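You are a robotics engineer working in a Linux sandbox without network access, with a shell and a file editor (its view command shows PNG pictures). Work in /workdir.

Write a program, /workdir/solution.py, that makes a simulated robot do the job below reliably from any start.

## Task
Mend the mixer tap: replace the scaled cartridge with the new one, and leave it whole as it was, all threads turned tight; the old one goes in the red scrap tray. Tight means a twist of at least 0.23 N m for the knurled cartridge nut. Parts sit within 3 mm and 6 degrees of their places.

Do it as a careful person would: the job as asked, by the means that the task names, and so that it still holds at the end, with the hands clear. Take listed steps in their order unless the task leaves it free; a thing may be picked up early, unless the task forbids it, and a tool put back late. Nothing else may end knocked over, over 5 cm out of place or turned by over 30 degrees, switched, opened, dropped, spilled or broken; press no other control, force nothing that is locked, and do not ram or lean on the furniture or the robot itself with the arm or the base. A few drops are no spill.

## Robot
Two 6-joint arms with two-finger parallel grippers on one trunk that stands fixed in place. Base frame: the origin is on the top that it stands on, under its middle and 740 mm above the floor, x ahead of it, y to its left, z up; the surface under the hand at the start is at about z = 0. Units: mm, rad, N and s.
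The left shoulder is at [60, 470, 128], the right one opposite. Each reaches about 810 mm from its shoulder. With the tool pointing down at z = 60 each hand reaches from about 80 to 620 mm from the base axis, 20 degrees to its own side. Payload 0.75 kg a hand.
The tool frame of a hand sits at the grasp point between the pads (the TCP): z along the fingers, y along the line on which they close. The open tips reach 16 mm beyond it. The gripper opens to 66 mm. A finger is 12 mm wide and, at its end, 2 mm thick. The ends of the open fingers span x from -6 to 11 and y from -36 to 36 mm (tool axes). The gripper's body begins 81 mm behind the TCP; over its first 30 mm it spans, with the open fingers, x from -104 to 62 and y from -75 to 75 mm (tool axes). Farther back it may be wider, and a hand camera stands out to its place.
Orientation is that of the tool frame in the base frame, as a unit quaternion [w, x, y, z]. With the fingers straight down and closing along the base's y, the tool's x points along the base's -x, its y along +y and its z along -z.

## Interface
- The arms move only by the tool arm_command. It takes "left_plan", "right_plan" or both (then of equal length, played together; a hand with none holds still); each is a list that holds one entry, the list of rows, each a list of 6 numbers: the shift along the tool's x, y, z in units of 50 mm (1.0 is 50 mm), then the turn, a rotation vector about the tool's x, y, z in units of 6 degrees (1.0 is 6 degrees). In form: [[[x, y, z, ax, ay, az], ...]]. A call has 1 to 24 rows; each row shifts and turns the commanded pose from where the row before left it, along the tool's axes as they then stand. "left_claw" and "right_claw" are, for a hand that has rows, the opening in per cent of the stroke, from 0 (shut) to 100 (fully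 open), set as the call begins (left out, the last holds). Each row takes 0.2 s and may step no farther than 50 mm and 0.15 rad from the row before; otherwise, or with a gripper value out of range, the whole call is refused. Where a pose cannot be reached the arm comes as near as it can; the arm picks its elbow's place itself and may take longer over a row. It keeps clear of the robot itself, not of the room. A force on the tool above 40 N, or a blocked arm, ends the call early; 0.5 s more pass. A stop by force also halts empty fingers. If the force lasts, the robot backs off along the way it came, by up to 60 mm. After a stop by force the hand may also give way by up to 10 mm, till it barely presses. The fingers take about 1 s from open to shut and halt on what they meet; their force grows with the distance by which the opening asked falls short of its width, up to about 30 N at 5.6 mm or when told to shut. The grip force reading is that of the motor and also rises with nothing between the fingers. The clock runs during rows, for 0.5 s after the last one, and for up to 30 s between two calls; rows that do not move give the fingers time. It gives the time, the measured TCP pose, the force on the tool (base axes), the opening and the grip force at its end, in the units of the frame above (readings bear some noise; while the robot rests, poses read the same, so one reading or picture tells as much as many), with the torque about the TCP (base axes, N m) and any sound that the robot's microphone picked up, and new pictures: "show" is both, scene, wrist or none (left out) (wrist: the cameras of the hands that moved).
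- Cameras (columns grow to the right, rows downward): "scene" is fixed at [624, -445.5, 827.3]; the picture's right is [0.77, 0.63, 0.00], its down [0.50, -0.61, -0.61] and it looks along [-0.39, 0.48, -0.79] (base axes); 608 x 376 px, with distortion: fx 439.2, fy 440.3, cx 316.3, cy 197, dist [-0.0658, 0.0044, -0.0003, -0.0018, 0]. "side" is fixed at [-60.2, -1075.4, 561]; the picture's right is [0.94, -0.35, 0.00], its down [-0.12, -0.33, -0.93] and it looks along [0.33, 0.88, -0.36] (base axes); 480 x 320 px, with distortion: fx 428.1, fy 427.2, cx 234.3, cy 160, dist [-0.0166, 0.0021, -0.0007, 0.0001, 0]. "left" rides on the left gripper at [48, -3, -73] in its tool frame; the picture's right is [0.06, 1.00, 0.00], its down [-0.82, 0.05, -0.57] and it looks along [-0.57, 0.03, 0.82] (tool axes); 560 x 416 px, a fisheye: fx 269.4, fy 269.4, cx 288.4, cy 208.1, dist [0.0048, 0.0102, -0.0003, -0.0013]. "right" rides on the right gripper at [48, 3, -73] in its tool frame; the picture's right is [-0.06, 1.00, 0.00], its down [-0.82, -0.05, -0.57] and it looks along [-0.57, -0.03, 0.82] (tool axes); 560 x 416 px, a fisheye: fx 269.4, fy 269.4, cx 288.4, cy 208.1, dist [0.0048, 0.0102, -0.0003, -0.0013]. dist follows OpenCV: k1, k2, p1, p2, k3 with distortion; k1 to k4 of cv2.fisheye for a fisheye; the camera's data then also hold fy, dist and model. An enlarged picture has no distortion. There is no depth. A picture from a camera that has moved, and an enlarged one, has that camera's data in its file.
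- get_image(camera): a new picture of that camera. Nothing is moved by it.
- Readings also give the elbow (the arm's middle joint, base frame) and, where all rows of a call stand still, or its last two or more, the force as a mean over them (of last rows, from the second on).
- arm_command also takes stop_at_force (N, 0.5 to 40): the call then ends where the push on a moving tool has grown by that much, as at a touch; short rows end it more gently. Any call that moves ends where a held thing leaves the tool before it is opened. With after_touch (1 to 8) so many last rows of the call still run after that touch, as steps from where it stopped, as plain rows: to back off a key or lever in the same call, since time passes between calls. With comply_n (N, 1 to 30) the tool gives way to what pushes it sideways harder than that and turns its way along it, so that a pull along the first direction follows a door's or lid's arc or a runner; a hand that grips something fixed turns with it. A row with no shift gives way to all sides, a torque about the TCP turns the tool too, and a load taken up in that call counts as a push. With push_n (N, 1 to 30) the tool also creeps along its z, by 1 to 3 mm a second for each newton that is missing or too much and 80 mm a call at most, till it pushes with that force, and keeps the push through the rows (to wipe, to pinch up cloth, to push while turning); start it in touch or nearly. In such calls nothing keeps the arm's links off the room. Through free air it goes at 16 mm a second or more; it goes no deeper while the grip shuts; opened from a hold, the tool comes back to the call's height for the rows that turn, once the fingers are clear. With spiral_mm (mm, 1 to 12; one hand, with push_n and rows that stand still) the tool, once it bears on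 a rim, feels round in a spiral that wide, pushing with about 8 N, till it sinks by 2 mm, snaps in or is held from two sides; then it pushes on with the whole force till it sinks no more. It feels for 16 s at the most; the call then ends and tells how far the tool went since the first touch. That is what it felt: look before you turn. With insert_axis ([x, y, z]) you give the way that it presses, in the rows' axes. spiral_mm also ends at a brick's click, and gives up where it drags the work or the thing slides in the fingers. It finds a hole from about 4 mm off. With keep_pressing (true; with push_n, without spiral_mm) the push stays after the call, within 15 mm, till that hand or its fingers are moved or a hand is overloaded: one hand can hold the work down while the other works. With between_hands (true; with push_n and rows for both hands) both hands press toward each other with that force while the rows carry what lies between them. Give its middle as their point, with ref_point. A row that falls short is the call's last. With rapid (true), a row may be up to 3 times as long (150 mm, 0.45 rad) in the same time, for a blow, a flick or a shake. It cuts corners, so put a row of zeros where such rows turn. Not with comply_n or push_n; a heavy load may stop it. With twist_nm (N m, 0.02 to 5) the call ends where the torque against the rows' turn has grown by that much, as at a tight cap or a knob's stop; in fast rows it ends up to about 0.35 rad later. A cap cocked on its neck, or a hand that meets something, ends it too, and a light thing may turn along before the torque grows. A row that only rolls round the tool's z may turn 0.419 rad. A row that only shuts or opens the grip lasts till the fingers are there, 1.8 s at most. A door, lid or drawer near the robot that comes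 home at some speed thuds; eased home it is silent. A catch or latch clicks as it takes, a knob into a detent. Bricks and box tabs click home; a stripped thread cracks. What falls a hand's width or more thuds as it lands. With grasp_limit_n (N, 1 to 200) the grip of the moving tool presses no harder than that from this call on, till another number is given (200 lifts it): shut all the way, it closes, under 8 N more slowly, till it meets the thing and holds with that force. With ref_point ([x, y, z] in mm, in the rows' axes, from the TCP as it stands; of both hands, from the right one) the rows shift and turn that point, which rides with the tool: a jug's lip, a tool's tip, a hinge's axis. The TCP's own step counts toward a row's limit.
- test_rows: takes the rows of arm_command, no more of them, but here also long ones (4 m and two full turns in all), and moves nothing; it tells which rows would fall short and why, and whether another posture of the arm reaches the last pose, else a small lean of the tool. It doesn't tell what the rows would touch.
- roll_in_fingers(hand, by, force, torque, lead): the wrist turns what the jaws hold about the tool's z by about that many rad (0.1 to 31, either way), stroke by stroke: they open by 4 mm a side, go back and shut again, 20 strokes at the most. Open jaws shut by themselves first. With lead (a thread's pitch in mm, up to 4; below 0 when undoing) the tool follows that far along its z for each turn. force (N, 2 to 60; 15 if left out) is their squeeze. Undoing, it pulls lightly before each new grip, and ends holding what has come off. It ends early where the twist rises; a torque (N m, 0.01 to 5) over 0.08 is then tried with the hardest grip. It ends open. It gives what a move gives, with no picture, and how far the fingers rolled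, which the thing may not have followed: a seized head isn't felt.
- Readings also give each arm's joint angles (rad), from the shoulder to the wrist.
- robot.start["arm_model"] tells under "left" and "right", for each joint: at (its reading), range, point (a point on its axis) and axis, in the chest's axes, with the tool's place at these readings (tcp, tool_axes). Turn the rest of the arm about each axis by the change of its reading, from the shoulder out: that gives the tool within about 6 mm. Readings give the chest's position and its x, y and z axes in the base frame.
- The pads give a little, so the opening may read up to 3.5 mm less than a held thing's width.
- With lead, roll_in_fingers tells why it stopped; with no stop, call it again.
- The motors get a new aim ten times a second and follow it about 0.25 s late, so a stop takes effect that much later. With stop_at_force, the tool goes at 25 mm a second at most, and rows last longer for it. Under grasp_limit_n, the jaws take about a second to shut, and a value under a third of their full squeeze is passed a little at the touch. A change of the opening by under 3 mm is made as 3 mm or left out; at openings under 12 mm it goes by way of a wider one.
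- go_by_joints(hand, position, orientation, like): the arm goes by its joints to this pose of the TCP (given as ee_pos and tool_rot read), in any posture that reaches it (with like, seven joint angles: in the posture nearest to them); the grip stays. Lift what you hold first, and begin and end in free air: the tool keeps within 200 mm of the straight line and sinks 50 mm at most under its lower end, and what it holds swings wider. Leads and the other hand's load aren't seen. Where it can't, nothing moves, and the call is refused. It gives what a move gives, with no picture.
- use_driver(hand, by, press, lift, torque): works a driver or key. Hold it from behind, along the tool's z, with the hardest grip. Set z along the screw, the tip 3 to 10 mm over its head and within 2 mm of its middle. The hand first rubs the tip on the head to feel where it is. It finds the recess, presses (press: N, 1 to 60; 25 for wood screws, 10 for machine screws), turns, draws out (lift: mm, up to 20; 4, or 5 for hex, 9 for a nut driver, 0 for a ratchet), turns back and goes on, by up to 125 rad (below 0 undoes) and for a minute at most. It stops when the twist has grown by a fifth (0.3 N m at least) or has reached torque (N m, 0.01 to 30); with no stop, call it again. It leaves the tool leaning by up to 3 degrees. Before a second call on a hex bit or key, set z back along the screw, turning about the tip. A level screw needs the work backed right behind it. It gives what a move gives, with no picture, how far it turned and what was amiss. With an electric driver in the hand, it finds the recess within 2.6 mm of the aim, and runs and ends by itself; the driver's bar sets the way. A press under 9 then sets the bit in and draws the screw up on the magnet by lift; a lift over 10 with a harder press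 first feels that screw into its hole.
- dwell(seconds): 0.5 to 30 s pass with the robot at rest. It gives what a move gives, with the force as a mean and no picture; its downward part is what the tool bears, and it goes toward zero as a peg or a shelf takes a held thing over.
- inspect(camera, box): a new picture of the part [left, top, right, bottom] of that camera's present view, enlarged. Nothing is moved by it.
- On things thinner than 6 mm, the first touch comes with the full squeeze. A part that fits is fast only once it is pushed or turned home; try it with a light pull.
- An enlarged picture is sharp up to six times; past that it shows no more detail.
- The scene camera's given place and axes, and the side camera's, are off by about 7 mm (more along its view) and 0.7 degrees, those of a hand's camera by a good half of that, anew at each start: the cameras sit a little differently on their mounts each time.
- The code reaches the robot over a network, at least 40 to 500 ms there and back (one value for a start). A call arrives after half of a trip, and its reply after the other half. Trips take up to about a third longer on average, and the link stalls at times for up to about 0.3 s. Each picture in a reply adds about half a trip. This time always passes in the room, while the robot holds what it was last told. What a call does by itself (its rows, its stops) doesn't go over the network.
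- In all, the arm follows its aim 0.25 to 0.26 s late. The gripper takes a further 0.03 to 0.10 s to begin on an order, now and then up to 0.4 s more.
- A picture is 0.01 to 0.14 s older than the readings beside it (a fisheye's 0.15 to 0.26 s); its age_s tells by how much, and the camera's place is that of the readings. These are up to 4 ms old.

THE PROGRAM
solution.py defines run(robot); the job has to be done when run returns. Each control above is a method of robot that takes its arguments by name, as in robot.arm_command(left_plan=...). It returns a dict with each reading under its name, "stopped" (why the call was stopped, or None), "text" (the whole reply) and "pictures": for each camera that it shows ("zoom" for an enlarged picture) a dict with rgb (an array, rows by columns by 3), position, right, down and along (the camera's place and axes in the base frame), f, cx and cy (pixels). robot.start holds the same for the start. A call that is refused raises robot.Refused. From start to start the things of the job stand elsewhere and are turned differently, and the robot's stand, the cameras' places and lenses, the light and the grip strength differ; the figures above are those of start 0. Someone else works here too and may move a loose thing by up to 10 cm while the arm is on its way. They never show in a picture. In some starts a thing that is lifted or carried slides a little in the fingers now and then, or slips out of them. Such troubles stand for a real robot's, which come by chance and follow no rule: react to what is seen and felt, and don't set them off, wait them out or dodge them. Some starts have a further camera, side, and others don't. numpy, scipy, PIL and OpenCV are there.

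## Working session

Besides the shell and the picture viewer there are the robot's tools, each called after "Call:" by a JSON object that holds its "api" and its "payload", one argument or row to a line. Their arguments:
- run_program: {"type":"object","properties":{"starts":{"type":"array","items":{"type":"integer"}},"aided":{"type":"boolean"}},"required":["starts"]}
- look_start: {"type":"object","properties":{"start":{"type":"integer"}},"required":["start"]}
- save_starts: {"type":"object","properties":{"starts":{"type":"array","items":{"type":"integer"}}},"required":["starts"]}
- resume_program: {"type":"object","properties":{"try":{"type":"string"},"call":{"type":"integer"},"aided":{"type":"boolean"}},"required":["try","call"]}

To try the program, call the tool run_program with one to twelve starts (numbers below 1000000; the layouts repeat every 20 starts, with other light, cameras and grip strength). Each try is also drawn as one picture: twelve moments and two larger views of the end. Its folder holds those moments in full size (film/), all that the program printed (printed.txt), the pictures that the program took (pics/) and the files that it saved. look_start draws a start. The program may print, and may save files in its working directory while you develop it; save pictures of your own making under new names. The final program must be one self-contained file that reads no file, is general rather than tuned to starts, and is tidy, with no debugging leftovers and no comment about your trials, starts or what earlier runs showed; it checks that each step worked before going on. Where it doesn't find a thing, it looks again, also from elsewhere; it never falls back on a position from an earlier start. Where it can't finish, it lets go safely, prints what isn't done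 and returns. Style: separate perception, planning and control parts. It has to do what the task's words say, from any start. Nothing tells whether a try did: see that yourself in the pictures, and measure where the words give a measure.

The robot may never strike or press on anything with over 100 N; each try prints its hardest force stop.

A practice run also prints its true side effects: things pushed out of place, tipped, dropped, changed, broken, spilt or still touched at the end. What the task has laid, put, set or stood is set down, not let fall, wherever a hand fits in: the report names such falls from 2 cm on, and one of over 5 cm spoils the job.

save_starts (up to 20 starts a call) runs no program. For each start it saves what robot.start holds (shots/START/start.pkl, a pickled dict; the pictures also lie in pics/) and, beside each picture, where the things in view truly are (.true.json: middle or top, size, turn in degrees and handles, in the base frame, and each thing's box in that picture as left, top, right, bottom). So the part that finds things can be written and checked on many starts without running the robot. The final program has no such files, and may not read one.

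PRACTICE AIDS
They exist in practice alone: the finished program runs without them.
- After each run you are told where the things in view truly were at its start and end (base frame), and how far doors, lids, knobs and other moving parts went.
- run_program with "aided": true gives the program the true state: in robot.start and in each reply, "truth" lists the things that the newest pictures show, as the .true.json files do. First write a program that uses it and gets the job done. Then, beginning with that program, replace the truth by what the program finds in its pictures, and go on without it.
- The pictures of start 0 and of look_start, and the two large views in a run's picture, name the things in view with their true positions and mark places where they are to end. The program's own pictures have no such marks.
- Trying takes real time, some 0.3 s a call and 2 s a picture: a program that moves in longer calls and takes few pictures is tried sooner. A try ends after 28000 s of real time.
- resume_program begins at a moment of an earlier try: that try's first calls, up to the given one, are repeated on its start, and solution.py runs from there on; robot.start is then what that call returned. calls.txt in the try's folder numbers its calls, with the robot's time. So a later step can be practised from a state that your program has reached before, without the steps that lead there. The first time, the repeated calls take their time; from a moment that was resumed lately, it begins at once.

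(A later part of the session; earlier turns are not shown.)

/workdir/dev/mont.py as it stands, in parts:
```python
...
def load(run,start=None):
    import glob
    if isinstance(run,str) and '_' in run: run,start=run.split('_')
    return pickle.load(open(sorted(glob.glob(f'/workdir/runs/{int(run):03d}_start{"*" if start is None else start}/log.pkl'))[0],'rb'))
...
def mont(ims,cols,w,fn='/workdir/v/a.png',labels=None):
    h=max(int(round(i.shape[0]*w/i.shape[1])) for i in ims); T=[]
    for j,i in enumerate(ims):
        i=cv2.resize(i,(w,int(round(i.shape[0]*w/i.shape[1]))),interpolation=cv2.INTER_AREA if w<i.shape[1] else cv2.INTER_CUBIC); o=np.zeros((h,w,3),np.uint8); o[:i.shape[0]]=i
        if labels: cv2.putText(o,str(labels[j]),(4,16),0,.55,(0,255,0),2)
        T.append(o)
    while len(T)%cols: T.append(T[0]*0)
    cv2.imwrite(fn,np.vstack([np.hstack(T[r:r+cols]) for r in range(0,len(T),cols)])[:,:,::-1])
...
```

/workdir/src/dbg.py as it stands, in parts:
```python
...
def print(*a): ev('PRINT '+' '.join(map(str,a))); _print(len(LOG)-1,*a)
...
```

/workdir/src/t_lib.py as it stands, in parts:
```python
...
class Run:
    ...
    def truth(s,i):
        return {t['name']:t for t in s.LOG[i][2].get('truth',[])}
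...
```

```bash
cd /workdir/src; cat e_job.py
```

```text
# ----------------------------------------------------------------------------------------------------------------------
# Control: the job
# ----------------------------------------------------------------------------------------------------------------------

STANDING = [3, 3, 0, 0, 0, 2]
MOUNTED = [1, 1, 2, 0.02, 0.02, 0.05]
THREADED = [0.3, 0.3, 1.5, 0, 0, 0]
CLAMPED = [0.8, 0.8, 0.3, 0, 0, 0.3]
HELD = [1.5, 0.5, 1.5, 0.01, 0.04, 0.02]
THREAD, STROKE, TIGHT = 19.0, 5.4, 0.40


class Job:
    """wound is the angle by which the nut is turned onto its thread, which is THREAD long."""

    def __init__(self, robot):
        self.robot, self.scene, self.hands = robot, Scene(), []
        self.wound, self.tugs = THREAD, 0

    # Looking

    def locate_hands(self, reply, board):
        """Makes hands that take the board to be at this pose, and scores how well their own pictures agree."""
        scene, score = Scene(), 0
        hands = [Hand(self.robot, side, inverse(board), reply) for side in ("left", "right")]
        for hand in hands:
            hand.camera.pose, reading = find_mount(hand.lens, hand.camera.pose, hand.opening), hand.pose
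            if hand.camera.pose is None:
                return 0, hands
            found = scene.locate_anew(hand.camera, hand.view(reply["pictures"][hand.side]))
            score += found[scene.board][1] + found[scene.tap][1] - 4 * np.linalg.norm(gap(hand.pose, reading)[:3])
            hand.learn(True)
        return score, hands

    def survey(self):
        """Finds the board and where the hands truly are. For a further try the hands turn their cameras another way."""
        reply = self.robot.start
        for swing in (0, 4, -8, 12, -16):
            if swing:
                rows = [[[0, 0, 0, 0, 0, int(np.sign(swing))]] * abs(swing) + [[0] * 6] * 3]
                reply = self.robot.arm_command(left_plan=rows, right_plan=rows, show="both")
            boards = [find_board(View(picture)) for picture in reply["pictures"].values()]
            tries = [self.locate_hands(reply, board) for board in boards if board is not None]
            score, hands = max(tries + [(0, [])], key=lambda entry: entry[0])
            if score > 250:
                self.hands = hands
                return
        raise Fatal("the cameras do not show the tap on its board")

    def look(self, hand, focus=None, wide=True):
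        """Takes pictures, an enlarged one if there is a thing to focus on, and corrects the hand's pose by them."""
        hand.settle()
        scene, views = self.scene, [hand.wide_view()] if wide else []
        if focus:
            views.append(hand.close_view(carry(focus.placed, 20 * UP), 100 if focus is scene.tray else 70))
        found = scene.locate(hand.camera, views, 3 if wide else 1.5)
        if wide and found[scene.board][0] < 0.6:
            found = scene.locate_anew(hand.camera, views[0])
        share, count = found[scene.tap]
        if wide and share < 0.6 and count > 100 * share and scene.follow_tap(hand.camera, views[0]):
            found = scene.locate(hand.camera, views)
        hand.learn(wide and found[scene.board][1] > 60)
        return views

    def sees(self, hand, thing, spread, wide=False):
        """Measures the thing anew; tells whether it is about where it was thought to be."""
        share = self.scene.measure(hand.camera, self.look(hand, thing, wide), thing, spread)
        hand.learn(False)
        return share >= FOUND or not wide and self.sees(hand, thing, spread, True)

    def check_load(self, hand, wide=False):
        """Measures how the load sits in the fingers, also if it has slid or swung in them."""
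        part = hand.load
        if not self.sees(hand, part, HELD if part.sides != 4 else HELD[:5] + [0], wide):
            swings = [frame(turn([0, angle, 0]), PADS) @ frame(position=-PADS) @ part.pose
                      for angle in steps(0.5, 0.125)]
            if not self.scene.best_of(hand.camera, self.look(hand, part), part, swings, [4, 0.5, 4, 0.01, 0.06, 0]):
                raise Trouble(f"the {part.name} has shifted in the fingers")
            hand.learn(False)

    def seek(self, hand, thing):
        view, radius = self.look(hand)[0], 75 if thing.sides > 2 else 120
        return any(self.scene.recognise(hand.camera, hand.close_view(place, radius), thing, place)
                   for place in self.scene.likely_places(hand.camera, view, thing))

    def seek_on_tap(self, hand, part):
        """Tells whether the part lies on the tap, straight or askew."""
        scene, before = self.scene, part.pose
        self.travel(hand, hand.over(scene.tap.pose[:3, 3], 215, 0.35))
        part.attach(scene.tap)
        part.pose = upright((part.seat + part.entry) / 2 * UP, yaw_of(part.pose))
        scene.things.append(part)
        poses = [nudged(part.pose, tilt) for tilt in grid(about_x=steps(0.2, 0.2), about_y=steps(0.2, 0.2))]
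        if scene.best_of(hand.camera, self.look(hand, part), part, poses, [2, 2, 6, 0.08, 0.08, 0.2]):
            return True
        scene.forget(part)
        part.pose = before
        return False

    def find(self, thing):
        """Searches for a thing whose place is not known, first from where the hands are and then from elsewhere."""
        scene = self.scene
        if thing in scene.things:
            return
        hands = sorted(self.hands, key=lambda hand: hand.parked)
        if scene.over_tap(thing) and self.seek_on_tap(hands[0], thing):
            return
        if any(self.seek(hand, thing) for hand in hands if not hand.parked and hand.pose[2, 3] > 170):
            return
        last, points = thing.pose[:3, 3], grid([-190, -60, 70], [-250, -100, 100, 250])[:, :3]
        for point in [last] + sorted(points, key=lambda point: np.linalg.norm(point - last)):
            hand = self.hand_near(point)
            self.travel(hand, plan_view(hand, point), 66 if hand.load is None else None)
            if self.seek(hand, thing):
                return
        raise Fatal(f"the {thing.name} is nowhere to be seen")

    # Moving

    def hand_near(self, point):
        """The hand that reaches over the point with the less stretched arm."""
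        def stretch(hand):
            joints, miss = hand.chain.solve(hand.over(point, 160))
            return miss / 50 - joints[2]

        return min(self.hands, key=stretch)

    def park(self, hand):
        if not hand.parked:
            shoulder = hand.chain.points[0]
            goal = pointing_down([shoulder[0] + 330, shoulder[1] - 40 * np.sign(shoulder[1]), 240])
            hand.follow(plan_path(self.scene, hand, goal))
            hand.parked = True

    def travel(self, hand, goal, opening=None):
        for other in self.hands:
            if other is not hand:
                self.park(other)
        hand.parked = False
        stopped = hand.follow(plan_path(self.scene, hand, goal), opening)
        if stopped:
            raise Trouble(f"the {hand.name} was stopped on its way: {stopped}")

    def back_off(self, hand):
        """Raises the hand till it, and what it holds, is clear of what stands around; tells whether it got there."""
        others, rise = [thing for thing in self.scene.things if thing is not hand.load], max(0, 80 - hand.pose[2, 3])
        while rise < 120 and clearance(carry(raised(hand.pose, rise), hand.outline()), others) < 20:
            rise += 5
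        return not rise or hand.creep(raised((hand.load or hand).placed, rise), 12)

    # Handling parts

    def approach(self, hand, part, grip):
        """Brings the open fingers round the part. The grip counts as failed till they are there."""
        planned, spread = resting(part) @ grip.pose, MOUNTED if part.parent is self.scene.tap else STANDING
        part.failed_grips.append(planned)
        self.travel(hand, raised(planned, lift_from(part, part.parent, self.scene)), opening_for(grip.width))
        for wide, height, pace, tolerance in ((True, 18, 20, 3), (False, 0, 6, 1.0)):
            if not self.sees(hand, part, spread, wide):
                self.scene.forget(part)
                raise Trouble(f"the {part.name} is not where it was")
            goal = resting(part) @ grip.pose
            if np.abs(gap(goal, planned) / np.repeat([12, 0.4], 3)).max() > 1:
                raise Trouble(f"the {part.name} has moved")
            if not hand.creep(raised(goal, height), pace, tolerance):
                raise Trouble(f"the fingers were held up on their way round the {part.name}")
        part.failed_grips.pop()

    def pick(self, part, places):
        """Takes the part with a grip that suits one of the places, and lifts it clear; gives the hand."""
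        scene, plan = self.scene, plan_grip(self.scene, self.hands, part, resting(part), places)
        if plan is None:
            scene.forget(part)
            raise Trouble(f"no hand can take the {part.name} from where it is")
        hand, grip = plan
        self.approach(hand, part, grip)
        hand.set_fingers(0)
        if abs(hand.opening - grip.width) > 2:
            raise Trouble(f"the fingers did not close squarely on the {part.name}")
        holder, start, before = part.parent, part.placed, part.pose
        part.attach(hand)
        hand.load, part.width, part.laid = part, grip.width, False
        for each in self.hands:
            each.heard = ""
        if part.sides == 4 or holder is not scene.tap:  # the pads centre a loose part, and square up a square stem
            held, rotation = carry(grip.pose, PADS), grip.pose[:3, :3].T if part.sides == 4 else part.pose[:3, :3]
            part.pose = frame(rotation, carry(part.pose, held) * [1, 0, 1] - rotation @ held)
        loose, pace = (self.loosen(hand, start), 10) if holder is scene.tap else (True, 30)
        if loose and hand.creep(raised(start, lift_from(part, holder, scene)), pace):
            return hand
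        hand.creep(raised(part.placed, min(0, start[2, 3] + 4 - part.placed[2, 3])), 6)
        self.let_go(hand, holder)
        part.pose = before
        raise Trouble(f"the {part.name} does not come free")

    def loosen(self, hand, start):
        """Starts the load off the tap; tells whether it comes. A lever that is snapped on needs a tug."""
        if hand.load is not self.scene.lever:
            return hand.creep(raised(start, 6), 4)
        hand.bear(6)
        if hand.load.placed[2, 3] > start[2, 3] + 3:
            return True
        self.tugs += 1
        hand.tug(min(25 + 25 * self.tugs, 120))
        hand.bear(0)
        return "pop" in hand.heard or hand.load.placed[2, 3] > start[2, 3] + 25

    def let_go(self, hand, holder):
        part, hand.load, part.laid = hand.load, None, True
        part.attach(holder if holder is self.scene.tap else None)
        hand.set_fingers(opening_for(part.width))

    def bring_over(self, hand, places):
        """Carries the load to above the best of the places; gives that place."""
        scene, part = self.scene, hand.load
        holder, pose = plan_place(scene, hand, part, Grip(inverse(part.pose), part.width), places)[1]
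        self.travel(hand, raised(holder.placed @ pose, lift_from(part, holder, scene)) @ inverse(part.pose))
        return holder, pose

    def set_down(self, hand, holder, pose):
        """Lowers the load to its place, lets it go and takes the hand away."""
        lift = lift_from(hand.load, holder, self.scene)
        if holder is self.scene.tap:
            self.insert(hand, pose)
        else:
            hand.creep(raised(holder.placed @ pose, 14), 25)
            hand.creep(raised(holder.placed @ pose, -0.5), 6)
        self.let_go(hand, holder)
        hand.creep(raised(hand.pose, 18), 9)
        hand.creep(raised(hand.pose, lift - 18), 40)

    def insert(self, hand, pose):
        """Lowers the held part onto the tap, feeling for the way in if it meets a rim."""
        part, tap = hand.load, self.scene.tap

        def goal(height):
            return tap.placed @ raised(pose, height - part.seat)

        for again in (False, True):
            hand.creep(goal(part.entry + 10), 8)
            self.check_load(hand, again)
            hand.creep(goal(part.entry + 3), 3, 0.6)
            if not hand.creep(goal(part.rest + 0.5), 3) and part.placed[2, 3] > part.rest + 2.5:
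                hand.press(6, spiral_mm=3)
                hand.roll(gap(goal(0), part.placed)[5], 0.03, twist_nm=0.15)
            if part.placed[2, 3] < part.rest + 3.5:
                return
        raise Trouble(f"the {part.name} does not go into its place")

    def move(self, part, places):
        """Takes the part to the best of the places, each a holder and a pose in its frame, and sees it there."""
        scene, hand = self.scene, self.pick(part, places)
        holder, pose = self.bring_over(hand, places)
        if holder is scene.tray and not self.sees(hand, holder, STANDING, wide=True):
            scene.forget(holder)
            self.find(holder)
            holder, pose = self.bring_over(hand, places)
            self.sees(hand, holder, STANDING, wide=True)
        self.check_load(hand, wide=holder is not scene.tray)
        self.set_down(hand, holder, pose)
        if holder is not scene.tap:
            part.pose = holder.placed @ pose
        if 0.1 < tilt_of(pose) < 1.4:  # let go on its edge, the part drops onto its foot and is sought anew
            scene.forget(part)
        elif not self.sees(hand, part, MOUNTED if holder is scene.tap else STANDING):
            scene.forget(part)
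            raise Trouble(f"the {part.name} is not where it was put")

    def stand_up(self, part):
        """Sets a part that has fallen over upright again, in several moves if that cannot be done in one."""
        for limit in range(70, 200, 30):
            self.find(part)
            if part.stands:
                return
            self.move(part, plan_stand_up(self.scene, self.hands, part, limit))
        raise Trouble(f"the {part.name} still lies on its side")

    # Turning the nut

    def see_nut(self, hand):
        nut = self.scene.nut
        nut.pose = upright(np.interp(self.wound, [0, THREAD], [nut.rest, nut.seat]) * UP)
        if not self.sees(hand, nut, THREADED, wide=True):
            self.scene.forget(nut)
            raise Trouble("the nut is not where its thread would have it")

    def over_nut(self):
        """Brings the nearer hand over the nut, with its fingers straight down."""
        scene, hand = self.scene, self.hand_near(self.scene.tap.pose[:3, 3])
        self.travel(hand, hand.over(scene.tap.pose[:3, 3], 200, 0.2), 66)
        self.see_nut(hand)
        self.travel(hand, hand.over(scene.tap.pose[:3, 3], 160))
        return hand

    def grip_nut(self, hand, wrist, offset):
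        """Grips the nut anew with the last joint at this angle, the nut's axis offset mm from that of the joint."""
        nut = self.scene.nut
        if hand.opening < 50:
            hand.set_fingers(54)
        hand.roll(wrist - hand.wrist, 0.4)
        self.see_nut(hand)
        heading = yaw_of(hand.pose @ inverse(pointing_down((0, 0, 0))))
        grip = grip_on(nut.holds[0], heading, 0, np.array([offset, 0, PADS[2]]))
        hand.creep(upright(nut.placed[:3, 3]) @ grip.pose, 6, 0.6)
        hand.set_fingers(0)
        if abs(hand.opening - nut.width) > 2:
            raise Trouble("the fingers did not close on the nut")

    def turn_nut(self, hand, angle, pace, **options):
        before = hand.wrist
        stopped = hand.roll(angle, pace, **options)
        self.wound -= hand.wrist - before
        if hand.opening < self.scene.nut.width - 4:
            raise Trouble("the nut slipped out of the fingers")
        return stopped

    def leave_nut(self, hand):
        hand.set_fingers(66)
        hand.roll(-hand.wrist, 0.4)
        hand.creep(raised(hand.pose, 25), 15)

    def unscrew(self):
        nut = self.scene.nut
        self.wound = min(self.wound, np.interp(nut.pose[2, 3] - 1.5, [nut.seat, nut.rest], [THREAD, 0]))
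        hand = self.over_nut()
        if self.wound > THREAD - 0.3:
            self.grip_nut(hand, -0.2, PADS[0])
            self.turn_nut(hand, 0.4, 0.05)
        for _ in range(max(1, int(np.ceil((self.wound + 2) / STROKE)))):
            self.grip_nut(hand, -STROKE / 2, 0.5)
            self.turn_nut(hand, STROKE, 0.25)
        self.leave_nut(hand)
        nut.pose = upright(nut.rest * UP)

    def run_down(self, hand):
        """Turns the nut on under a light push till it meets resistance, slowly near the end of its thread."""
        for _ in range(6):
            self.grip_nut(hand, STROKE / 2, 0.5)
            hand.bear(-2)
            brisk = np.clip(THREAD - 1.3 - self.wound, 0, STROKE)
            if (self.turn_nut(hand, -brisk, 0.12, twist_nm=0.15)
                    or self.turn_nut(hand, brisk - STROKE, 0.03, twist_nm=0.12)):
                return
        raise Trouble("the nut does not take on its thread")

    # The steps

    def take_off(self, part):
        scene = self.scene
        self.find(part)
        if part.parent is scene.tap:
            if part is scene.nut and part.pose[2, 3] < part.rest + 1:
                self.unscrew()
            self.move(part, plan_spots(scene, self.hands, part, turned([np.eye(4)], part.turns)))

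    def scrap(self):
        scene = self.scene
        self.find(scene.tray)
        self.find(scene.old)
        if not (scene.old.laid and scene.in_tray(carry(scene.old.placed, 20 * UP))):
            stances = turned([np.eye(4)] if scene.old.stands else scene.old.lying)
            self.move(scene.old, [(scene.tray, raised(stance, TRAY_FLOOR)) for stance in stances])

    def put_on(self, part):
        scene = self.scene
        self.stand_up(part)
        if scene.sits(part):
            return
        if part is scene.nut:
            self.wound = 0.0
        self.move(part, [(scene.tap, upright(part.seat * UP, yaw)) for yaw in part.turns])
        if not scene.sits(part):
            raise Trouble(f"the {part.name} does not sit in its place")
        part.pose = upright(part.rest * UP, yaw_of(part.pose))

    def tighten(self):
        """Tightens the nut till the wrist reads TIGHT, which leaves room for the friction in that reading."""
        scene, nut, twists = self.scene, self.scene.nut, [0.0]
        if nut not in scene.things or not scene.sits(scene.new):
            self.take_off(nut)
        self.put_on(scene.new)
        self.put_on(nut)
        hand = self.over_nut()
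        self.run_down(hand)
        self.grip_nut(hand, 0.3, PADS[0])
        while len(twists) < 24 and np.mean(twists[-2:]) < TIGHT - 0.02 * sum(twist > 0.3 for twist in twists):
            self.turn_nut(hand, -0.025, 0.025)
            twists.append(hand.twist)
        self.leave_nut(hand)
        if max(twists) < 0.3:
            raise Trouble("the nut is not tight yet")
        if not self.sees(hand, nut, THREADED) or nut.pose[2, 3] > nut.seat + 2:
            scene.forget(nut)
            raise Trouble("the nut has jammed above its seat")
        nut.pose, self.wound = upright(nut.seat * UP), THREAD
        if self.sees(hand, scene.new, CLAMPED) and not scene.sits(scene.new):
            raise Trouble("the cartridge has turned under the nut")

    def press_home(self):
        """Presses on the lever's hub with the fingertips till it snaps onto the stem."""
        scene, lever, hand = self.scene, self.scene.lever, self.hand_near(self.scene.tap.pose[:3, 3])

        def over_hub(height, lean):
            tips = frame(position=[9 if lean else 4, 0, 16.5])
            return hand.over(scene.tap.pose[:3, 3], lever.seat + lever.height + height, lean) @ inverse(tips)

        def snapped():
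            return any("snap" in each.heard for each in self.hands)

        self.put_on(lever)
        if snapped():
            return
        lean = min(np.radians([0, 4, 8]), key=lambda lean: hand.chain.strain([over_hub(8, lean)]) + 60 * lean)
        self.travel(hand, over_hub(25, 2 * lean), 66)
        self.sees(hand, lever, MOUNTED, wide=True)
        hand.set_fingers(14)
        hand.creep(over_hub(3, lean), 8, 1.0)
        for force in range(6, 30, 2):
            if hand.bear(-force) or snapped():
                break
        hand.bear(0)
        hand.creep(over_hub(25, 2 * lean), 15)
        hand.set_fingers(66)
        if not self.sees(hand, lever, MOUNTED):
            scene.forget(lever)
        if not (snapped() and scene.sits(lever)):
            raise Trouble("the lever has not snapped home in its place")

    # The course of the job

    def recover(self):
        """Brings the hands into free air and sets down what they still hold. What sticks on the tap is left there."""
        for hand in self.hands:
            part = hand.load
            if part and (hand.opening < part.width - 4 or not self.back_off(hand) and self.scene.over_tap(part)):
                self.scene.forget(part)
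                hand.load = None
            if not hand.parked and not hand.load:
                hand.set_fingers(min(66, hand.opening + 25))
                self.back_off(hand)
        for hand in self.hands:
            if hand.load:
                part = hand.load
                easiest = min(part.stances, key=lambda stance: (stance @ inverse(part.pose))[2, 2])
                self.set_down(hand, *self.bring_over(hand, plan_spots(self.scene, [hand], part, turned([easiest]))))
                self.scene.forget(part)

    def attempt(self, step, *arguments):
        for again in range(6):
            try:
                if again:
                    self.recover()
                return step(*arguments)
            except Trouble as trouble:
                print("Trouble:", trouble)
        raise Fatal("too many tries")

    def withdraw(self):
        self.recover()
        for hand in self.hands:
            self.park(hand)

    def run(self):
        scene = self.scene
        plan = [("finding the tap", self.survey),
                ("finding the scrap tray", self.find, scene.tray),
                ("finding the new cartridge", self.find, scene.new),
                ("taking the lever off", self.take_off, scene.lever),
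                ("taking the cover off", self.take_off, scene.cover),
                ("taking the nut off", self.take_off, scene.nut),
                ("scrapping the old cartridge", self.scrap),
                ("fitting the new cartridge", self.put_on, scene.new),
                ("putting the nut on", self.put_on, scene.nut),
                ("tightening the nut", self.tighten),
                ("putting the cover on", self.put_on, scene.cover),
                ("putting the lever on", self.put_on, scene.lever),
                ("pressing the lever home", self.press_home)]
        try:
            while plan:
                self.attempt(*plan[0][1:])
                plan.pop(0)
            print("The tap is mended.")
        except Fatal as reason:
            print(f"Giving up: {reason}. Not done:", ", ".join(step[0] for step in plan))
        try:
            self.attempt(self.withdraw)
        except Fatal:
            print("The hands could not be withdrawn.")


def run(robot):
    Job(robot).run()
```

```bash
cd /workdir/src; for f in t_lib.py t13.py t32.py t33.py dbg.py ed.py rep.py tt.sh sh.py; do echo "--- $f"; cat $f; done; ls ../shots | wc -l; ls ../shots | tr '\n' ' '
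```

```text
--- t_lib.py
import sys,pickle,json,time,glob; sys.path.insert(0,'../dev')
exec(''.join(open('/workdir/src/'+f).read() for f in('a_geo.py','b_see.py','b_shapes.py','b_scene.py','c_chain.py','d_arm.py','e_job.py')))
from mont import mont
np.set_printoptions(precision=2,suppress=True,linewidth=200)
def overlay(pic,camera,targets,things,scale=1,gamma=.8,view=None):
    v=view or View(pic); im=cv2.resize(np.clip(255*(pic['rgb']/255)**gamma,0,255).astype(np.uint8),None,fx=scale,fy=scale,interpolation=cv2.INTER_CUBIC)
    for t in targets:
        for e,_ in visible_edges(t,camera,things):
            uv=v.project(carry(inverse(camera.placed)@t.placed,e[:,0]))
            for u in uv[v.shows(uv)]: cv2.circle(im,tuple(np.round(((u+.5)*scale-.5)*8).astype(int).tolist()),9,(0,255,0),-1,cv2.LINE_AA,3)
    return im
def start(s):
    S=pickle.load(open(f'../shots/{s}/start.pkl','rb')); T={}
    for c in S['pictures']:
        for t in json.load(open(f'../shots/{s}/pics/000_{c}.true.json'))['things']: T[t['name']]=t
    return S,T
def rpose(r,h): w,x,y,z=r[h+'_tool_rot']; return frame(Rotation.from_quat([x,y,z,w]).as_matrix(),r[h+'_ee_pos'])
class Run:
    def __init__(s,name):
        a,b=(name.split('_')+['*'])[:2]; s.dir=sorted(glob.glob(f'/workdir/runs/{int(a):03d}_start{b}'))[0]
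        s.LOG,s.EV=pickle.load(open(s.dir+'/log.pkl','rb'))
    def pic(s,i):
        c,p=list(s.LOG[i][2]['pictures'].items())[0]; return s.LOG[i][1].get('camera',c),dict(p,rgb=cv2.imdecode(p['rgb'],1))
    def state(s,i,after=True):
        """scene + camera as known after (or before) the work on picture i"""
        if after:
            j=i
            while j+1<len(s.LOG) and s.LOG[j+1][0]=='inspect' and s.LOG[j][0]=='get_image': j+=1
            E=[e for e in s.EV if e[0]==j and e[1].strip().startswith(('measure','locate'))]; S=E[-1][2] if E else s.LOG[i][3]
        else: S=s.LOG[i][3]
        sc=Scene(); N={t.name:t for t in vars(sc).values() if isinstance(t,Thing)}; cams={}
        for h in('left','right'):
            H=N[h+' hand']=Thing(h+' hand',Shape(),S[h+' hand'][0]); H.opening=S[h+' hand'][2]; cams[h]=Thing('camera',Shape(),S[h+' hand'][1],H)
        sc.things=[N[n] for n in S if not n.endswith('hand')]
        for t in sc.things: t.pose,t.parent=S[t.name][0],N.get(S[t.name][1])
        sc.N=N
        return sc,cams[s.LOG[i][1]['camera']]
    def view(s,i,cam):
        v=View(s.pic(i)[1])
        for o in finger_outlines(cam.parent.opening): v.cover(carry(inverse(cam.pose),loop(o,3)[None,:,0]),0.012)
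        return v
    def show(s,i,w=600,raw=False):
        sc,cam=s.state(i); p=s.pic(i)[1]
        return overlay(p,cam,[] if raw else sc.things,sc.things,w/p['rgb'].shape[1],view=s.view(i,cam))
    def truth(s,i):
        return {t['name']:t for t in s.LOG[i][2].get('truth',[])}
def job_at(R,i):
    """a Job with the scene and the hands as they were before call i"""
    class Rb: Refused=RuntimeError
    rb=Rb(); st=dict(R.LOG[0][2]); st['pictures']={c:dict(p,rgb=cv2.imdecode(p['rgb'],1)) for c,p in st['pictures'].items()}; rb.start=st
    S=R.LOG[i][3]; r=next(l[2] for l in R.LOG[i-1::-1] if 'left_ee_pos' in l[2]); J=Job(rb); sc=J.scene
    o=next(l for l in open(R.dir+'/trace.txt') if 'locate' in l); base=None
    ee=np.array(st['left_ee_pos'])+st['right_ee_pos']; S0=next(l[3] for l in R.LOG if l[3] and 'left hand' in l[3]); d=(ee-S0['left hand'][0][:3,3]-S0['right hand'][0][:3,3])/2
    base=inverse(upright([220+50*round((d[0]-220)/50),-20+50*round((d[1]+20)/50),0]))
    N={t.name:t for t in vars(sc).values() if isinstance(t,Thing)}
    for h in('left','right'):
        H=N[h+' hand']=Hand(rb,h,base,st); H.read(r); H.pose=S[h+' hand'][0]; H.learn(False); H.camera.pose=S[h+' hand'][1]; J.hands.append(H)
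    sc.things=[N[n] for n in S if not n.endswith('hand')]
    for t in sc.things: t.pose,t.parent=S[t.name][0],N.get(S[t.name][1])
    return J
--- t13.py
# offline regression test of the start-up perception on the saved starts: t13.py [noside] [quick]
from t_lib import *
from multiprocessing import Pool
exec(''.join(open(f).read() for f in('c_chain.py','d_arm.py','e_job.py')))
class Robot: pass
def one(s):
    if isinstance(s,str):
        S=dict(Run(s).LOG[0][2]); S['pictures']={c:dict(p,rgb=cv2.imdecode(p['rgb'],1)) for c,p in S['pictures'].items()}; tap=np.array({'35_83':[270,30,0],'35_79':[370,-20,0]}[s])
    else: S,T=start(s); tap=np.array(T['grey work board']['centre'])+[10,0,-11]
    if 'noside' in sys.argv: S['pictures'].pop('side',0)
    r=Robot(); r.start=S; j=Job(r); F=[]; la=j.locate_hands
    def err(H): return max(np.linalg.norm(gap(h.pose,frame(position=-tap)@rpose(S,h.side))[:3]) for h in H)
    def spy(*a): f=la(*a); F.append((round(f[0]),round(err(f[1])))); return f
    j.locate_hands=spy; t=time.process_time()
    try: j.survey()
    except Exception as e: return s,None,F
    H=j.hands; b=inverse(H[0].base)
    return s,[np.hypot(*(b[:2,3]-tap[:2])),abs(57*yaw_of(b)),err(H),(j.hand_near(np.zeros(3)).side=='left')!=(tap[1]>0),time.process_time()-t],F
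res=Pool(2).map(one,['35_83','35_79',37]+list(range(1000,1006)) if 'quick' in sys.argv else ['35_83','35_79']+list(range(40))+list(range(1000,1060)))
print('failed',[(s,F) for s,a,F in res if a is None]); ok=[r for r in res if r[1]]; A=np.array([a for _,a,_ in ok])
for k,n in enumerate('base yaw hand wronghand cpu'.split()): print(n,np.percentile(A[:,k],[50,90,100]),[ok[i][0] for i in np.argsort(-A[:,k])[:3]])
print('lowest best',sorted((max(F),s) for s,_,F in res if F and not isinstance(s,str))[:6]); print('best wrong',sorted([(f,str(s)) for s,_,F in res for f in F if f[1]>25])[-8:])
--- t32.py
from t_lib import *
class Robot: pass
S,T=start(int(sys.argv[1])); tap=np.array(T['grey work board']['centre'])+[10,0,-11]
r=Robot(); r.start=S; j=Job(r)
for c,p in S['pictures'].items():
    b=find_board(View(p))
    if b is None: print(c,None); continue
    sc,H=j.locate_hands(S,b)
    print(c,'board err',b[:3,3]-tap,'%.1f'%(57*yaw_of(b)),'score %.0f'%sc,[gap(h.pose,frame(position=-tap)@rpose(S,h.side))*[1,1,1,57,57,57] for h in H])
--- t33.py
# true hand errors early in a run, judged by the calibration from all later good views: t33.py run_start [last call]
from t_lib import *
import re
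def calib(R,side,first=40):
    J=job_at(R,10); H=J.hands[side=='right']; H=Hand(J.robot,side,H.base,J.robot.start); rows=[]
    for i,t,S in R.EV:
        m=re.match(r'locate W b (\S+)/(\d+) t (\S+)/(\d+)',t.strip())
        if m and i>0 and R.LOG[i][1].get('camera')==side:
            r=next(l[2] for l in R.LOG[i::-1] if 'left_ee_pos' in l[2]); rows.append((i,r,S[side+' hand'][0],[float(x) for x in m.groups()]))
    good=0
    for i,r,P,(bs,bc,ts,tc) in rows:
        if i>first and bc>110 and ts>.6 and tc>100: H.read(r); H.pose=P; H.learn(True); good+=1
    H.chain.rest[:]=0
    return H,rows,good
if __name__=='__main__':
    R=Run(sys.argv[1]); last=int(sys.argv[2])
    for side in('left','right'):
        H,rows,good=calib(R,side); print(side,good,'offsets',57.3*H.chain.offsets,'base shift',np.linalg.solve(H.normal,H.evidence)[6:])
        sh=np.r_[np.linalg.solve(H.normal,H.evidence)[6:],0,0,0]
        for i,r,P,f in [(0,R.LOG[0][2],R.LOG[1][3][side+' hand'][0],0)]+rows:
            if i<=last:
                H.read(r); T=nudged(H.pose,sh); N=H.nominal.forward(H.joints)[0]
                print('  ',i,f,'est-true',gap(P,T)*[1,1,1,57,57,57],'true-read',gap(T,N)*[1,1,1,57,57,57])
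--- dbg.py


import pickle, time, traceback, functools
np.set_printoptions(precision=1,suppress=True,linewidth=220)
LOG=[]; EV=[]; DEPTH=[0]; JOB=[None]; T0=time.time()
def pack(r):
    r=dict(r)
    if r.get('pictures'): r['pictures']={c:dict(p,rgb=cv2.imencode('.png',np.asarray(p['rgb']))[1]) for c,p in r['pictures'].items()}
    return r
def state():
    j=JOB[0]
    if j is None: return None
    s=j.scene; S={t.name:(t.pose.copy(),t.parent and t.parent.name) for t in s.things}
    for h in j.hands: S[h.name]=(h.pose.copy(),h.camera.pose,h.opening)
    return S
class Spy:
    def __init__(s,robot): s._r=robot; s.start=robot.start; s.Refused=robot.Refused; LOG.append(('start',{},pack(robot.start),None))
    def __getattr__(s,name):
        def f(**k):
            st=state(); r=getattr(s._r,name)(**k); LOG.append((name,k,pack(r),st))
            x=extra(r) if name=='arm_command' else []
            if x: ev('  !! '+' | '.join(x)[:260])
            return r
        return f
def extra(r): return [l for l in r['text'].split('\n') if l and not l.startswith(('stops so far','left_','right_','chest','clock','left joints','right joints','truth','head pan'))]
def ev(t): EV.append((len(LOG)-1,'  '*DEPTH[0]+t,state()))
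def short(a):
    if isinstance(a,Thing): return a.name
    if isinstance(a,np.ndarray) and a.shape==(4,4): return '%s'%a[:3,3]
    if isinstance(a,Grip): return 'w%.0f z%s'%(a.width,a.pose[:3,2])
    if isinstance(a,(list,tuple,np.ndarray,View,Scene,Job)): return ''
    return '%.3g'%a if isinstance(a,float) else str(a)
def where(t): P=t.placed; return '%s y%.0f t%.1f'%(P[:3,3],57.3*yaw_of(P),57.3*tilt_of(P))
def trace(cls,name,after=None,head=True):
    f=getattr(cls,name)
    @functools.wraps(f)
    def g(self,*a,**k):
        t=name+'('+','.join(x for x in map(short,a) if x)+')'
        if head: ev(t); DEPTH[0]+=1
        try: r=f(self,*a,**k)
        finally: DEPTH[0]-=head
        if after: ev(('= ' if head else t+' ')+after(self,r,*a,**k))
        return r
    setattr(cls,name,g)
for n in 'survey pick insert move approach unscrew tighten grip_nut press_home recover stand_up seek seek_on_tap'.split():
    if hasattr(Job,n): trace(Job,n)
trace(Job,'travel',lambda s,r,h,g,*a,**k:'miss %s q %s'%(gap(g,h.pose)*[1,1,1,57,57,57],np.array2string(h.joints,precision=2)),False)
trace(Hand,'set_fingers',lambda s,r,*a:'-> %.1f at %s'%(s.opening,s.pose[:3,3]),False)
trace(Hand,'press',lambda s,r,*a,**k:'%s %s'%(k,where(s.load or s)),False)
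trace(Hand,'roll',lambda s,r,*a,**k:'q6 %.3f Tz %.2f at %s'%(s.joints[5],s.twist,s.pose[:3,3]),False)
trace(Hand,'bear',lambda s,r,*a:'%s F%.0f'%(s.pose[:3,3],s.push),False)
trace(Hand,'tug',lambda s,r,*a:'%s'%(s.pose[:3,3]),False)
trace(Scene,'follow_tap',lambda s,r,*a:where(s.tap))
trace(Scene,'recognise',lambda s,r,c,v,t,p:'%s %s'%(p,r),False)
_measure=Scene.measure
def measure(s,c,v,t,*a,**k):
    p=t.pose; r=_measure(s,c,v,t,*a,**k); ev('measure %s %.2f %s d%s'%(t.name,r,where(t),gap(t.pose,p)*[1,1,1,57,57,57])+(' inhand %s'%carry(t.pose,t.holds[0].pose[:3,3]) if isinstance(t.parent,Hand) else '')); return r
Scene.measure=measure
_locate=Scene.locate
def locate(s,c,v,*a,**k):
    p=c.parent.pose; r=_locate(s,c,v,*a,**k); ev('locate %s b %.2f/%d t %.2f/%d d%s tap %s %.1f'%('W' if v[0].fisheye else 'z',*r[s.board],*r[s.tap],gap(c.parent.pose,p)*[1,1,1,57,57,57],s.tap.pose[:2,3],57.3*yaw_of(s.tap.pose))); return r
Scene.locate=locate
_creep,_follow,TRACK=Hand.creep,Hand.follow,[]
def follow(s,*a,**k): r=_follow(s,*a,**k); TRACK.append(((s.load or s).placed,s.push)); return r
def creep(s,goal,*a,**k):
    TRACK[:]=[((s.load or s).placed,s.push)]; r='exc'
    try: r=_creep(s,goal,*a,**k); return r
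    finally: ev('creep %s %s: '%(goal[:3,3],r)+' '.join('%.1f/%.0f/%.1f%s'%(np.hypot(*g[:2]),-g[2],57*np.linalg.norm(g[3:]),'[F%.0f]'%f if abs(f)>9 else '') for g,f in((gap(goal,p),f) for p,f in TRACK)))
Hand.creep,Hand.follow=creep,follow
_init=Job.__init__
def init(s,robot): _init(s,robot); JOB[0]=s
Job.__init__=init
_print=print
def print(*a): ev('PRINT '+' '.join(map(str,a))); _print(len(LOG)-1,*a)
_run=run
def run(robot):
    try: _run(Spy(robot))
    except Exception: print(traceback.format_exc()[-1500:])
    finally:
        open('trace.txt','w').write('\n'.join('%d %s'%e[:2] for e in EV)+'\n'); pickle.dump((LOG,EV),open('log.pkl','wb'))
        _print('calls',len(LOG),'pics',sum(1 for l in LOG if l[2].get('pictures')),'clock',[l[2]['clock'] for l in LOG if 'clock' in l[2]][-1],'real %.0f cpu %.0f'%(time.time()-T0,time.process_time()))
--- ed.py
def sub(f,a,b):
    s=open(f).read(); assert s.count(a)==1,(f,a[:80],s.count(a)); open(f,'w').write(s.replace(a,b))
--- rep.py
from t_lib import *
# compact report of runs: rep.py 31 [starts]
for d in sorted(glob.glob(f'/workdir/runs/{int(sys.argv[1]):03d}_start*'),key=lambda d:int(d.split('start')[1])):
    s=d.split('start')[1]
    if sys.argv[2:] and s not in sys.argv[2:]: continue
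    L=open(d+'/trace.txt').read().split('\n'); print('==',s)
    tw=[l.split('Tz')[1].split()[0] for l in L if 'roll(-0.025' in l]
    for l in L:
        t=' '.join(l.split())
        if 'PRINT' in t or 'press(' in t or 'follow_tap' in t or ('!!' in t and 'heard: snap' not in t and 'heard: pop' not in t and 'torque grew' not in t): print('  ',t[:150])
    low=[(l.split()[0],l.split('measure ')[1].split('[')[0]) for l in L if 'measure ' in l and 0.4<float(l.split('[')[0].split()[-1])<0.58]
    print('   twists',' '.join(tw),'| bear',[l.split('bear(')[1].split(')')[0] for l in L if 'bear(-' in l][-1:],'| low',' '.join(a+':'+b.strip() for a,b in low))
--- tt.sh
# tt.sh run_start from to [width]
d=$(ls -d /workdir/runs/0$(echo $1 | sed 's/_/_start/')); awk -v a=$2 -v b=$3 '$1>=a && $1<=b' $d/trace.txt | grep -Ev "${5:-measure .* 0\.[0-3][0-9] \[|locate|head pan}" | tr -s ' ' | cut -c1-${4:-150}
--- sh.py
from t_lib import *
# usage: sh.py cols width run:i,i,ir run:i ...
cols=int(sys.argv[1]); w=int(sys.argv[2]); ims=[]; L=[]
for a in sys.argv[3:]:
    n,I=a.split(':'); R=Run(n); I=I.split(',')
    if I==['z']: I=[str(i) for i,l in enumerate(R.LOG) if l[0]=='inspect']
    ims+=[R.show(int(i.strip('r')),w,'r' in i) for i in I]; L+=[n+':'+i for i in I]
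mont(ims,cols,w,labels=L)
101
0 1 10 1000 1001 1002 1003 1004 1005 1006 1007 1008 1009 1010 1011 1012 1013 1014 1015 1016 1017 1018 1019 1020 1021 1022 1023 1024 1025 1026 1027 1028 1029 1030 1031 1032 1033 1034 1035 1036 1037 1038 1039 1040 1041 1042 1043 1044 1045 1046 1047 1048 1049 1050 1051 1052 1053 1054 1055 1056 1057 1058 1059 11 12 13 14 15 16 17 178 18 19 2 20 21 22 23 24 25 26 27 28 29 3 30 31 32 33 34 35 36 37 38 39 4 5 6 7 8 9 
```

View /workdir/runs/060_start171/film.png

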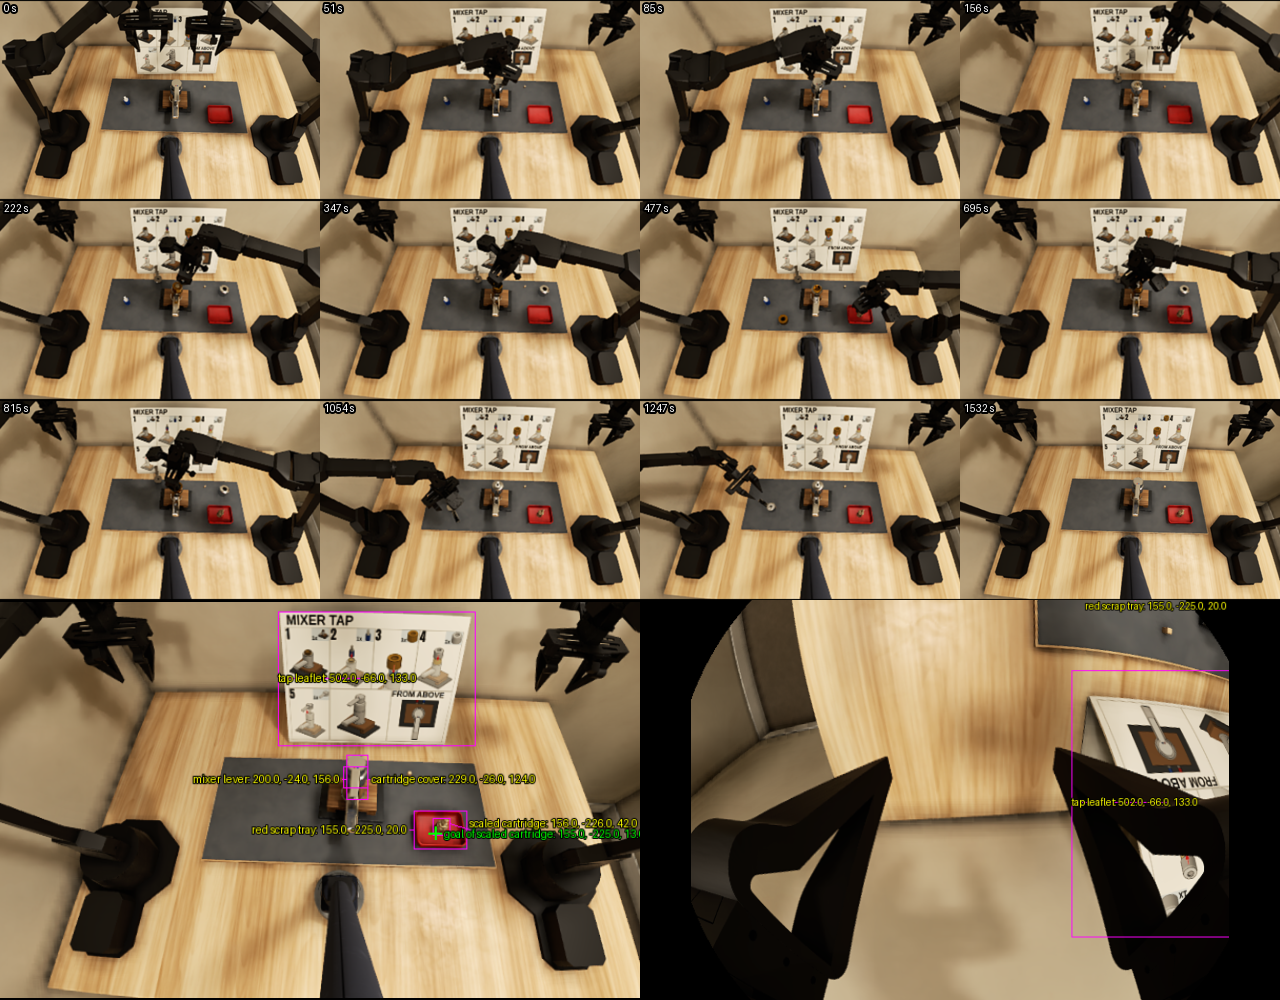

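```bash
cd /workdir; ls runs/062_start171 runs/060_start171; cat runs/060_start171/printed.txt; cat runs/062_start171/printed.txt; awk '$0 ~ /./' runs/060_start171/calls.txt | head -5; cd src; python3 - <<'E'
from t_lib import *
R=Run('62_171'); last=None
for i,l in enumerate(R.LOG):
    t=R.truth(i).get('tap leaflet')
    if t:
        c=np.array(t.get('centre',t.get('top')))
        if last is None or np.abs(c-last).max()>1: print(i,l[2].get('clock'),t); last=c
E
```

```text
runs/060_start171:
calls.txt
film
film.png
pics
printed.txt
solution.py

runs/062_start171:
calls.txt
film
film.png
log.pkl
pics
printed.txt
solution.py
trace.txt
Trouble: the lever does not come free
Trouble: the lever slipped out of the fingers
Trouble: the lever is not where it was
Trouble: the fingers were held up on their way round the lever
Trouble: the fingers were held up on their way round the lever
The tap is mended.
514 The tap is mended.
calls 518 pics 87 clock 1001.8 real 1623 cpu 50
1 6.4 s dwell
2 6.8 s get_image
3 7.8 s inspect
4 10.3 s dwell
5 10.8 s get_image
0 0.0 {'name': 'tap leaflet', 'centre': [487.0, -27.0, 133.0], 'size': [420.0, 193.0, 265.0], 'yaw': -87.0, 'tilt': 0, 'foot_top_z': [0.0, 265.0]}
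```

View /workdir/runs/062_start171/film.png

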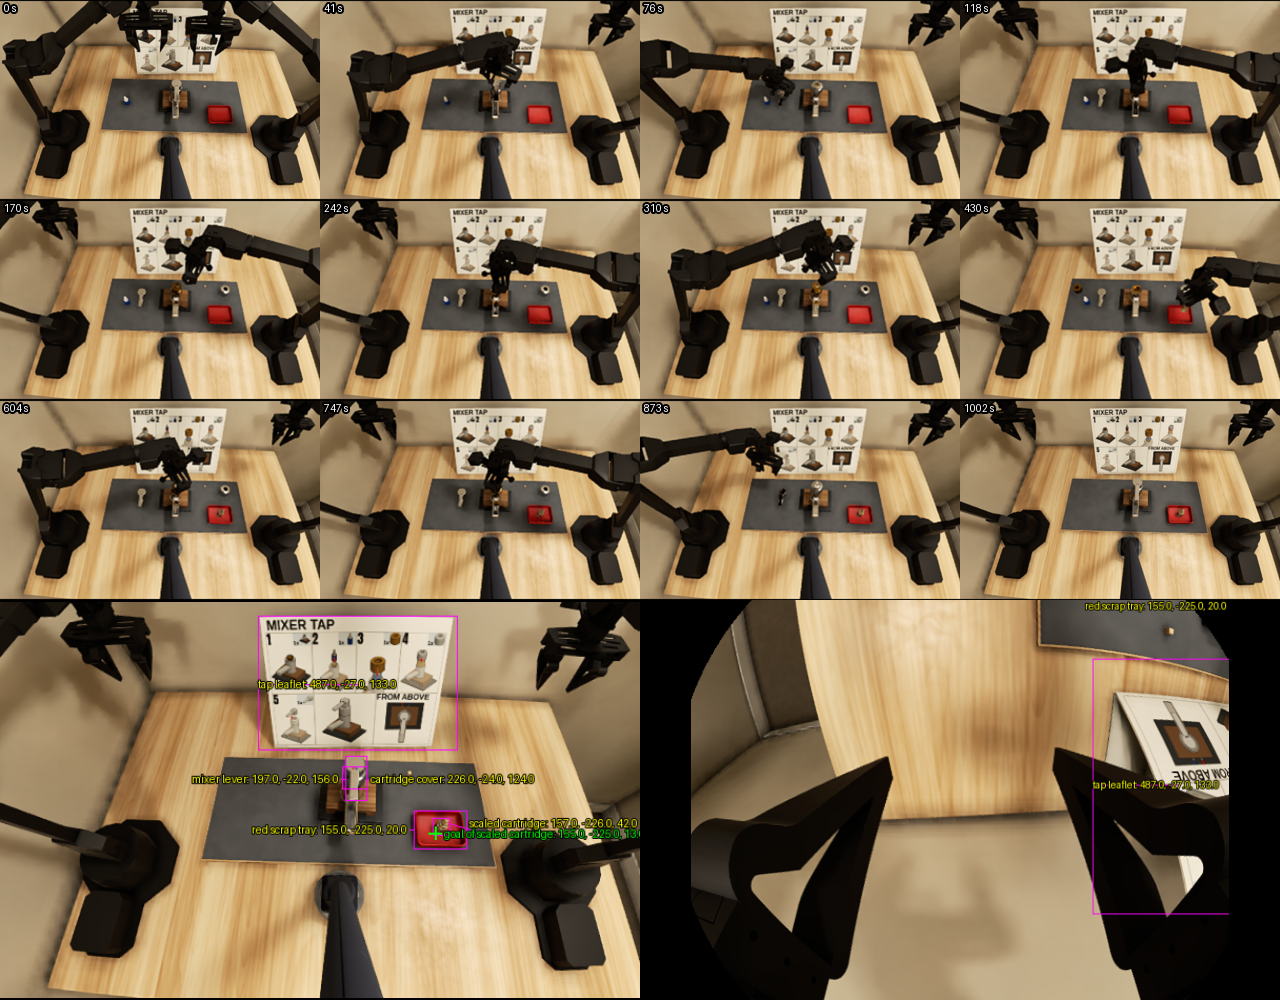

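```bash
cd /workdir; ls runs/060_start171/pics | grep png | wc -l; ls runs/060_start171/pics | grep png | tail -62 | tr '\n' ' '; echo; awk '$2>880 && $2<1060' runs/060_start171/calls.txt | cut -c1-110 | head -120; ls runs/060_start171/film
```

```text
130
411_zoom.png 427_right.png 428_zoom.png 439_right.png 440_zoom.png 449_right.png 450_zoom.png 461_right.png 462_zoom.png 473_zoom.png 476_zoom.png 480_right.png 481_zoom.png 485_zoom.png 496_right.png 497_zoom.png 502_zoom.png 524_zoom.png 531_left.png 532_zoom.png 537_left.png 538_zoom.png 542_left.png 543_zoom.png 547_zoom.png 557_left.png 558_zoom.png 573_zoom.png 581_right.png 582_zoom.png 591_right.png 592_zoom.png 605_left.png 606_zoom.png 610_zoom.png 621_left.png 622_zoom.png 633_zoom.png 637_left.png 638_zoom.png 642_zoom.png 654_left.png 655_zoom.png 674_left.png 675_zoom.png 676_zoom.png 680_left.png 681_zoom.png 682_zoom.png 683_zoom.png 687_left.png 688_zoom.png 692_left.png 693_zoom.png 697_zoom.png 708_left.png 709_zoom.png 713_zoom.png 730_zoom.png 736_right.png 737_zoom.png 755_zoom.png 
459 881.4 s arm_command
460 882.8 s arm_command
461 884.2 s arm_command
462 885.6 s arm_command
463 887.0 s arm_command
464 889.4 s arm_command
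465 890.7 s arm_command
466 892.1 s arm_command
467 893.5 s arm_command
468 895.4 s arm_command
469 896.8 s arm_command
470 898.4 s dwell
471 898.8 s inspect
472 934.8 s arm_command
473 938.3 s arm_command
474 944.2 s arm_command
475 948.5 s arm_command
476 950.0 s dwell
477 950.5 s get_image
478 951.1 s inspect
479 953.5 s arm_command
480 959.3 s arm_command
481 962.3 s arm_command
482 963.8 s dwell
483 964.3 s get_image
484 965.4 s inspect
485 1001.0 s arm_command
486 1002.6 s dwell
487 1003.0 s get_image
488 1003.7 s inspect
489 1005.9 s arm_command
490 1007.5 s arm_command
491 1009.1 s dwell
492 1009.5 s inspect
493 1011.6 s arm_command
494 1012.9 s arm_command
495 1014.3 s arm_command
496 1016.2 s arm_command
497 1017.8 s arm_command
498 1019.5 s arm_command
499 1025.4 s arm_command
500 1030.1 s arm_command
501 1031.7 s dwell
502 1032.1 s get_image
503 1032.8 s inspect
504 1035.6 s arm_command
505 1037.4 s arm_command
506 1038.8 s arm_command
507 1040.1 s arm_command
508 1041.5 s arm_command
509 1042.8 s arm_command
510 1044.6 s arm_command
511 1046.3 s arm_command
512 1047.7 s arm_command
513 1049.2 s arm_command
514 1050.6 s arm_command
515 1052.5 s arm_command
516 1054.1 s dwell
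517 1054.5 s inspect
00_0s.png
01_51s.png
02_85s.png
03_156s.png
04_222s.png
05_347s.png
06_477s.png
07_695s.png
08_815s.png
09_1054s.png
10_1247s.png
11_1532s.png
```

```bash
cd /workdir; sed -n 455,500p runs/060_start171/calls.txt | grep -v arm_command | tr '\n' ';'; cd src; python3 - <<'E'
from t_lib import *
d='/workdir/runs/060_start171/pics/'
names=['480_right','485_zoom','496_right','502_zoom','524_zoom','531_left','537_left','542_left','557_left']
import os
print(sorted(os.listdir(d))[-5:])
ims=[]
for n in names:
    im=cv2.imread(d+n+'.png')[...,::-1]; ims.append(im)
    j=json.load(open(d+n+'.json')); print(n,{k:j[k] for k in j if k in('position','along','clock','time')})
mont(ims,3,420,labels=names)
E
```

```text
470 898.4 s dwell;471 898.8 s inspect;476 950.0 s dwell;477 950.5 s get_image;478 951.1 s inspect;482 963.8 s dwell;483 964.3 s get_image;484 965.4 s inspect;486 1002.6 s dwell;487 1003.0 s get_image;488 1003.7 s inspect;491 1009.1 s dwell;492 1009.5 s inspect;['736_right.png', '737_zoom.json', '737_zoom.png', '755_zoom.json', '755_zoom.png']
480_right {'position': [255.6, -300.6, 166.8], 'along': [0.3054, 0.478, -0.8236]}
485_zoom {'position': [253.0, -298.9, 129.9], 'along': [0.3124, 0.4777, -0.8211]}
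496_right {'position': [206.3, -59.5, 274.2], 'along': [0.3394, 0.4483, -0.8269]}
502_zoom {'position': [203.8, -63.6, 254.2], 'along': [0.3339, 0.4617, -0.8218]}
524_zoom {'position': [205.1, -67.5, 285.0], 'along': [0.3289, 0.487, -0.8092]}
531_left {'position': [320.3, 56.7, 107.3], 'along': [0.9584, 0.1636, -0.2339]}
537_left {'position': [308.8, 101.7, 279.6], 'along': [0.3578, -0.445, -0.8209]}
542_left {'position': [282.0, 47.3, 145.9], 'along': [0.7004, 0.1496, -0.698]}
557_left {'position': [221.6, 222.5, 148.4], 'along': [-0.4812, -0.4721, -0.7386]}
```

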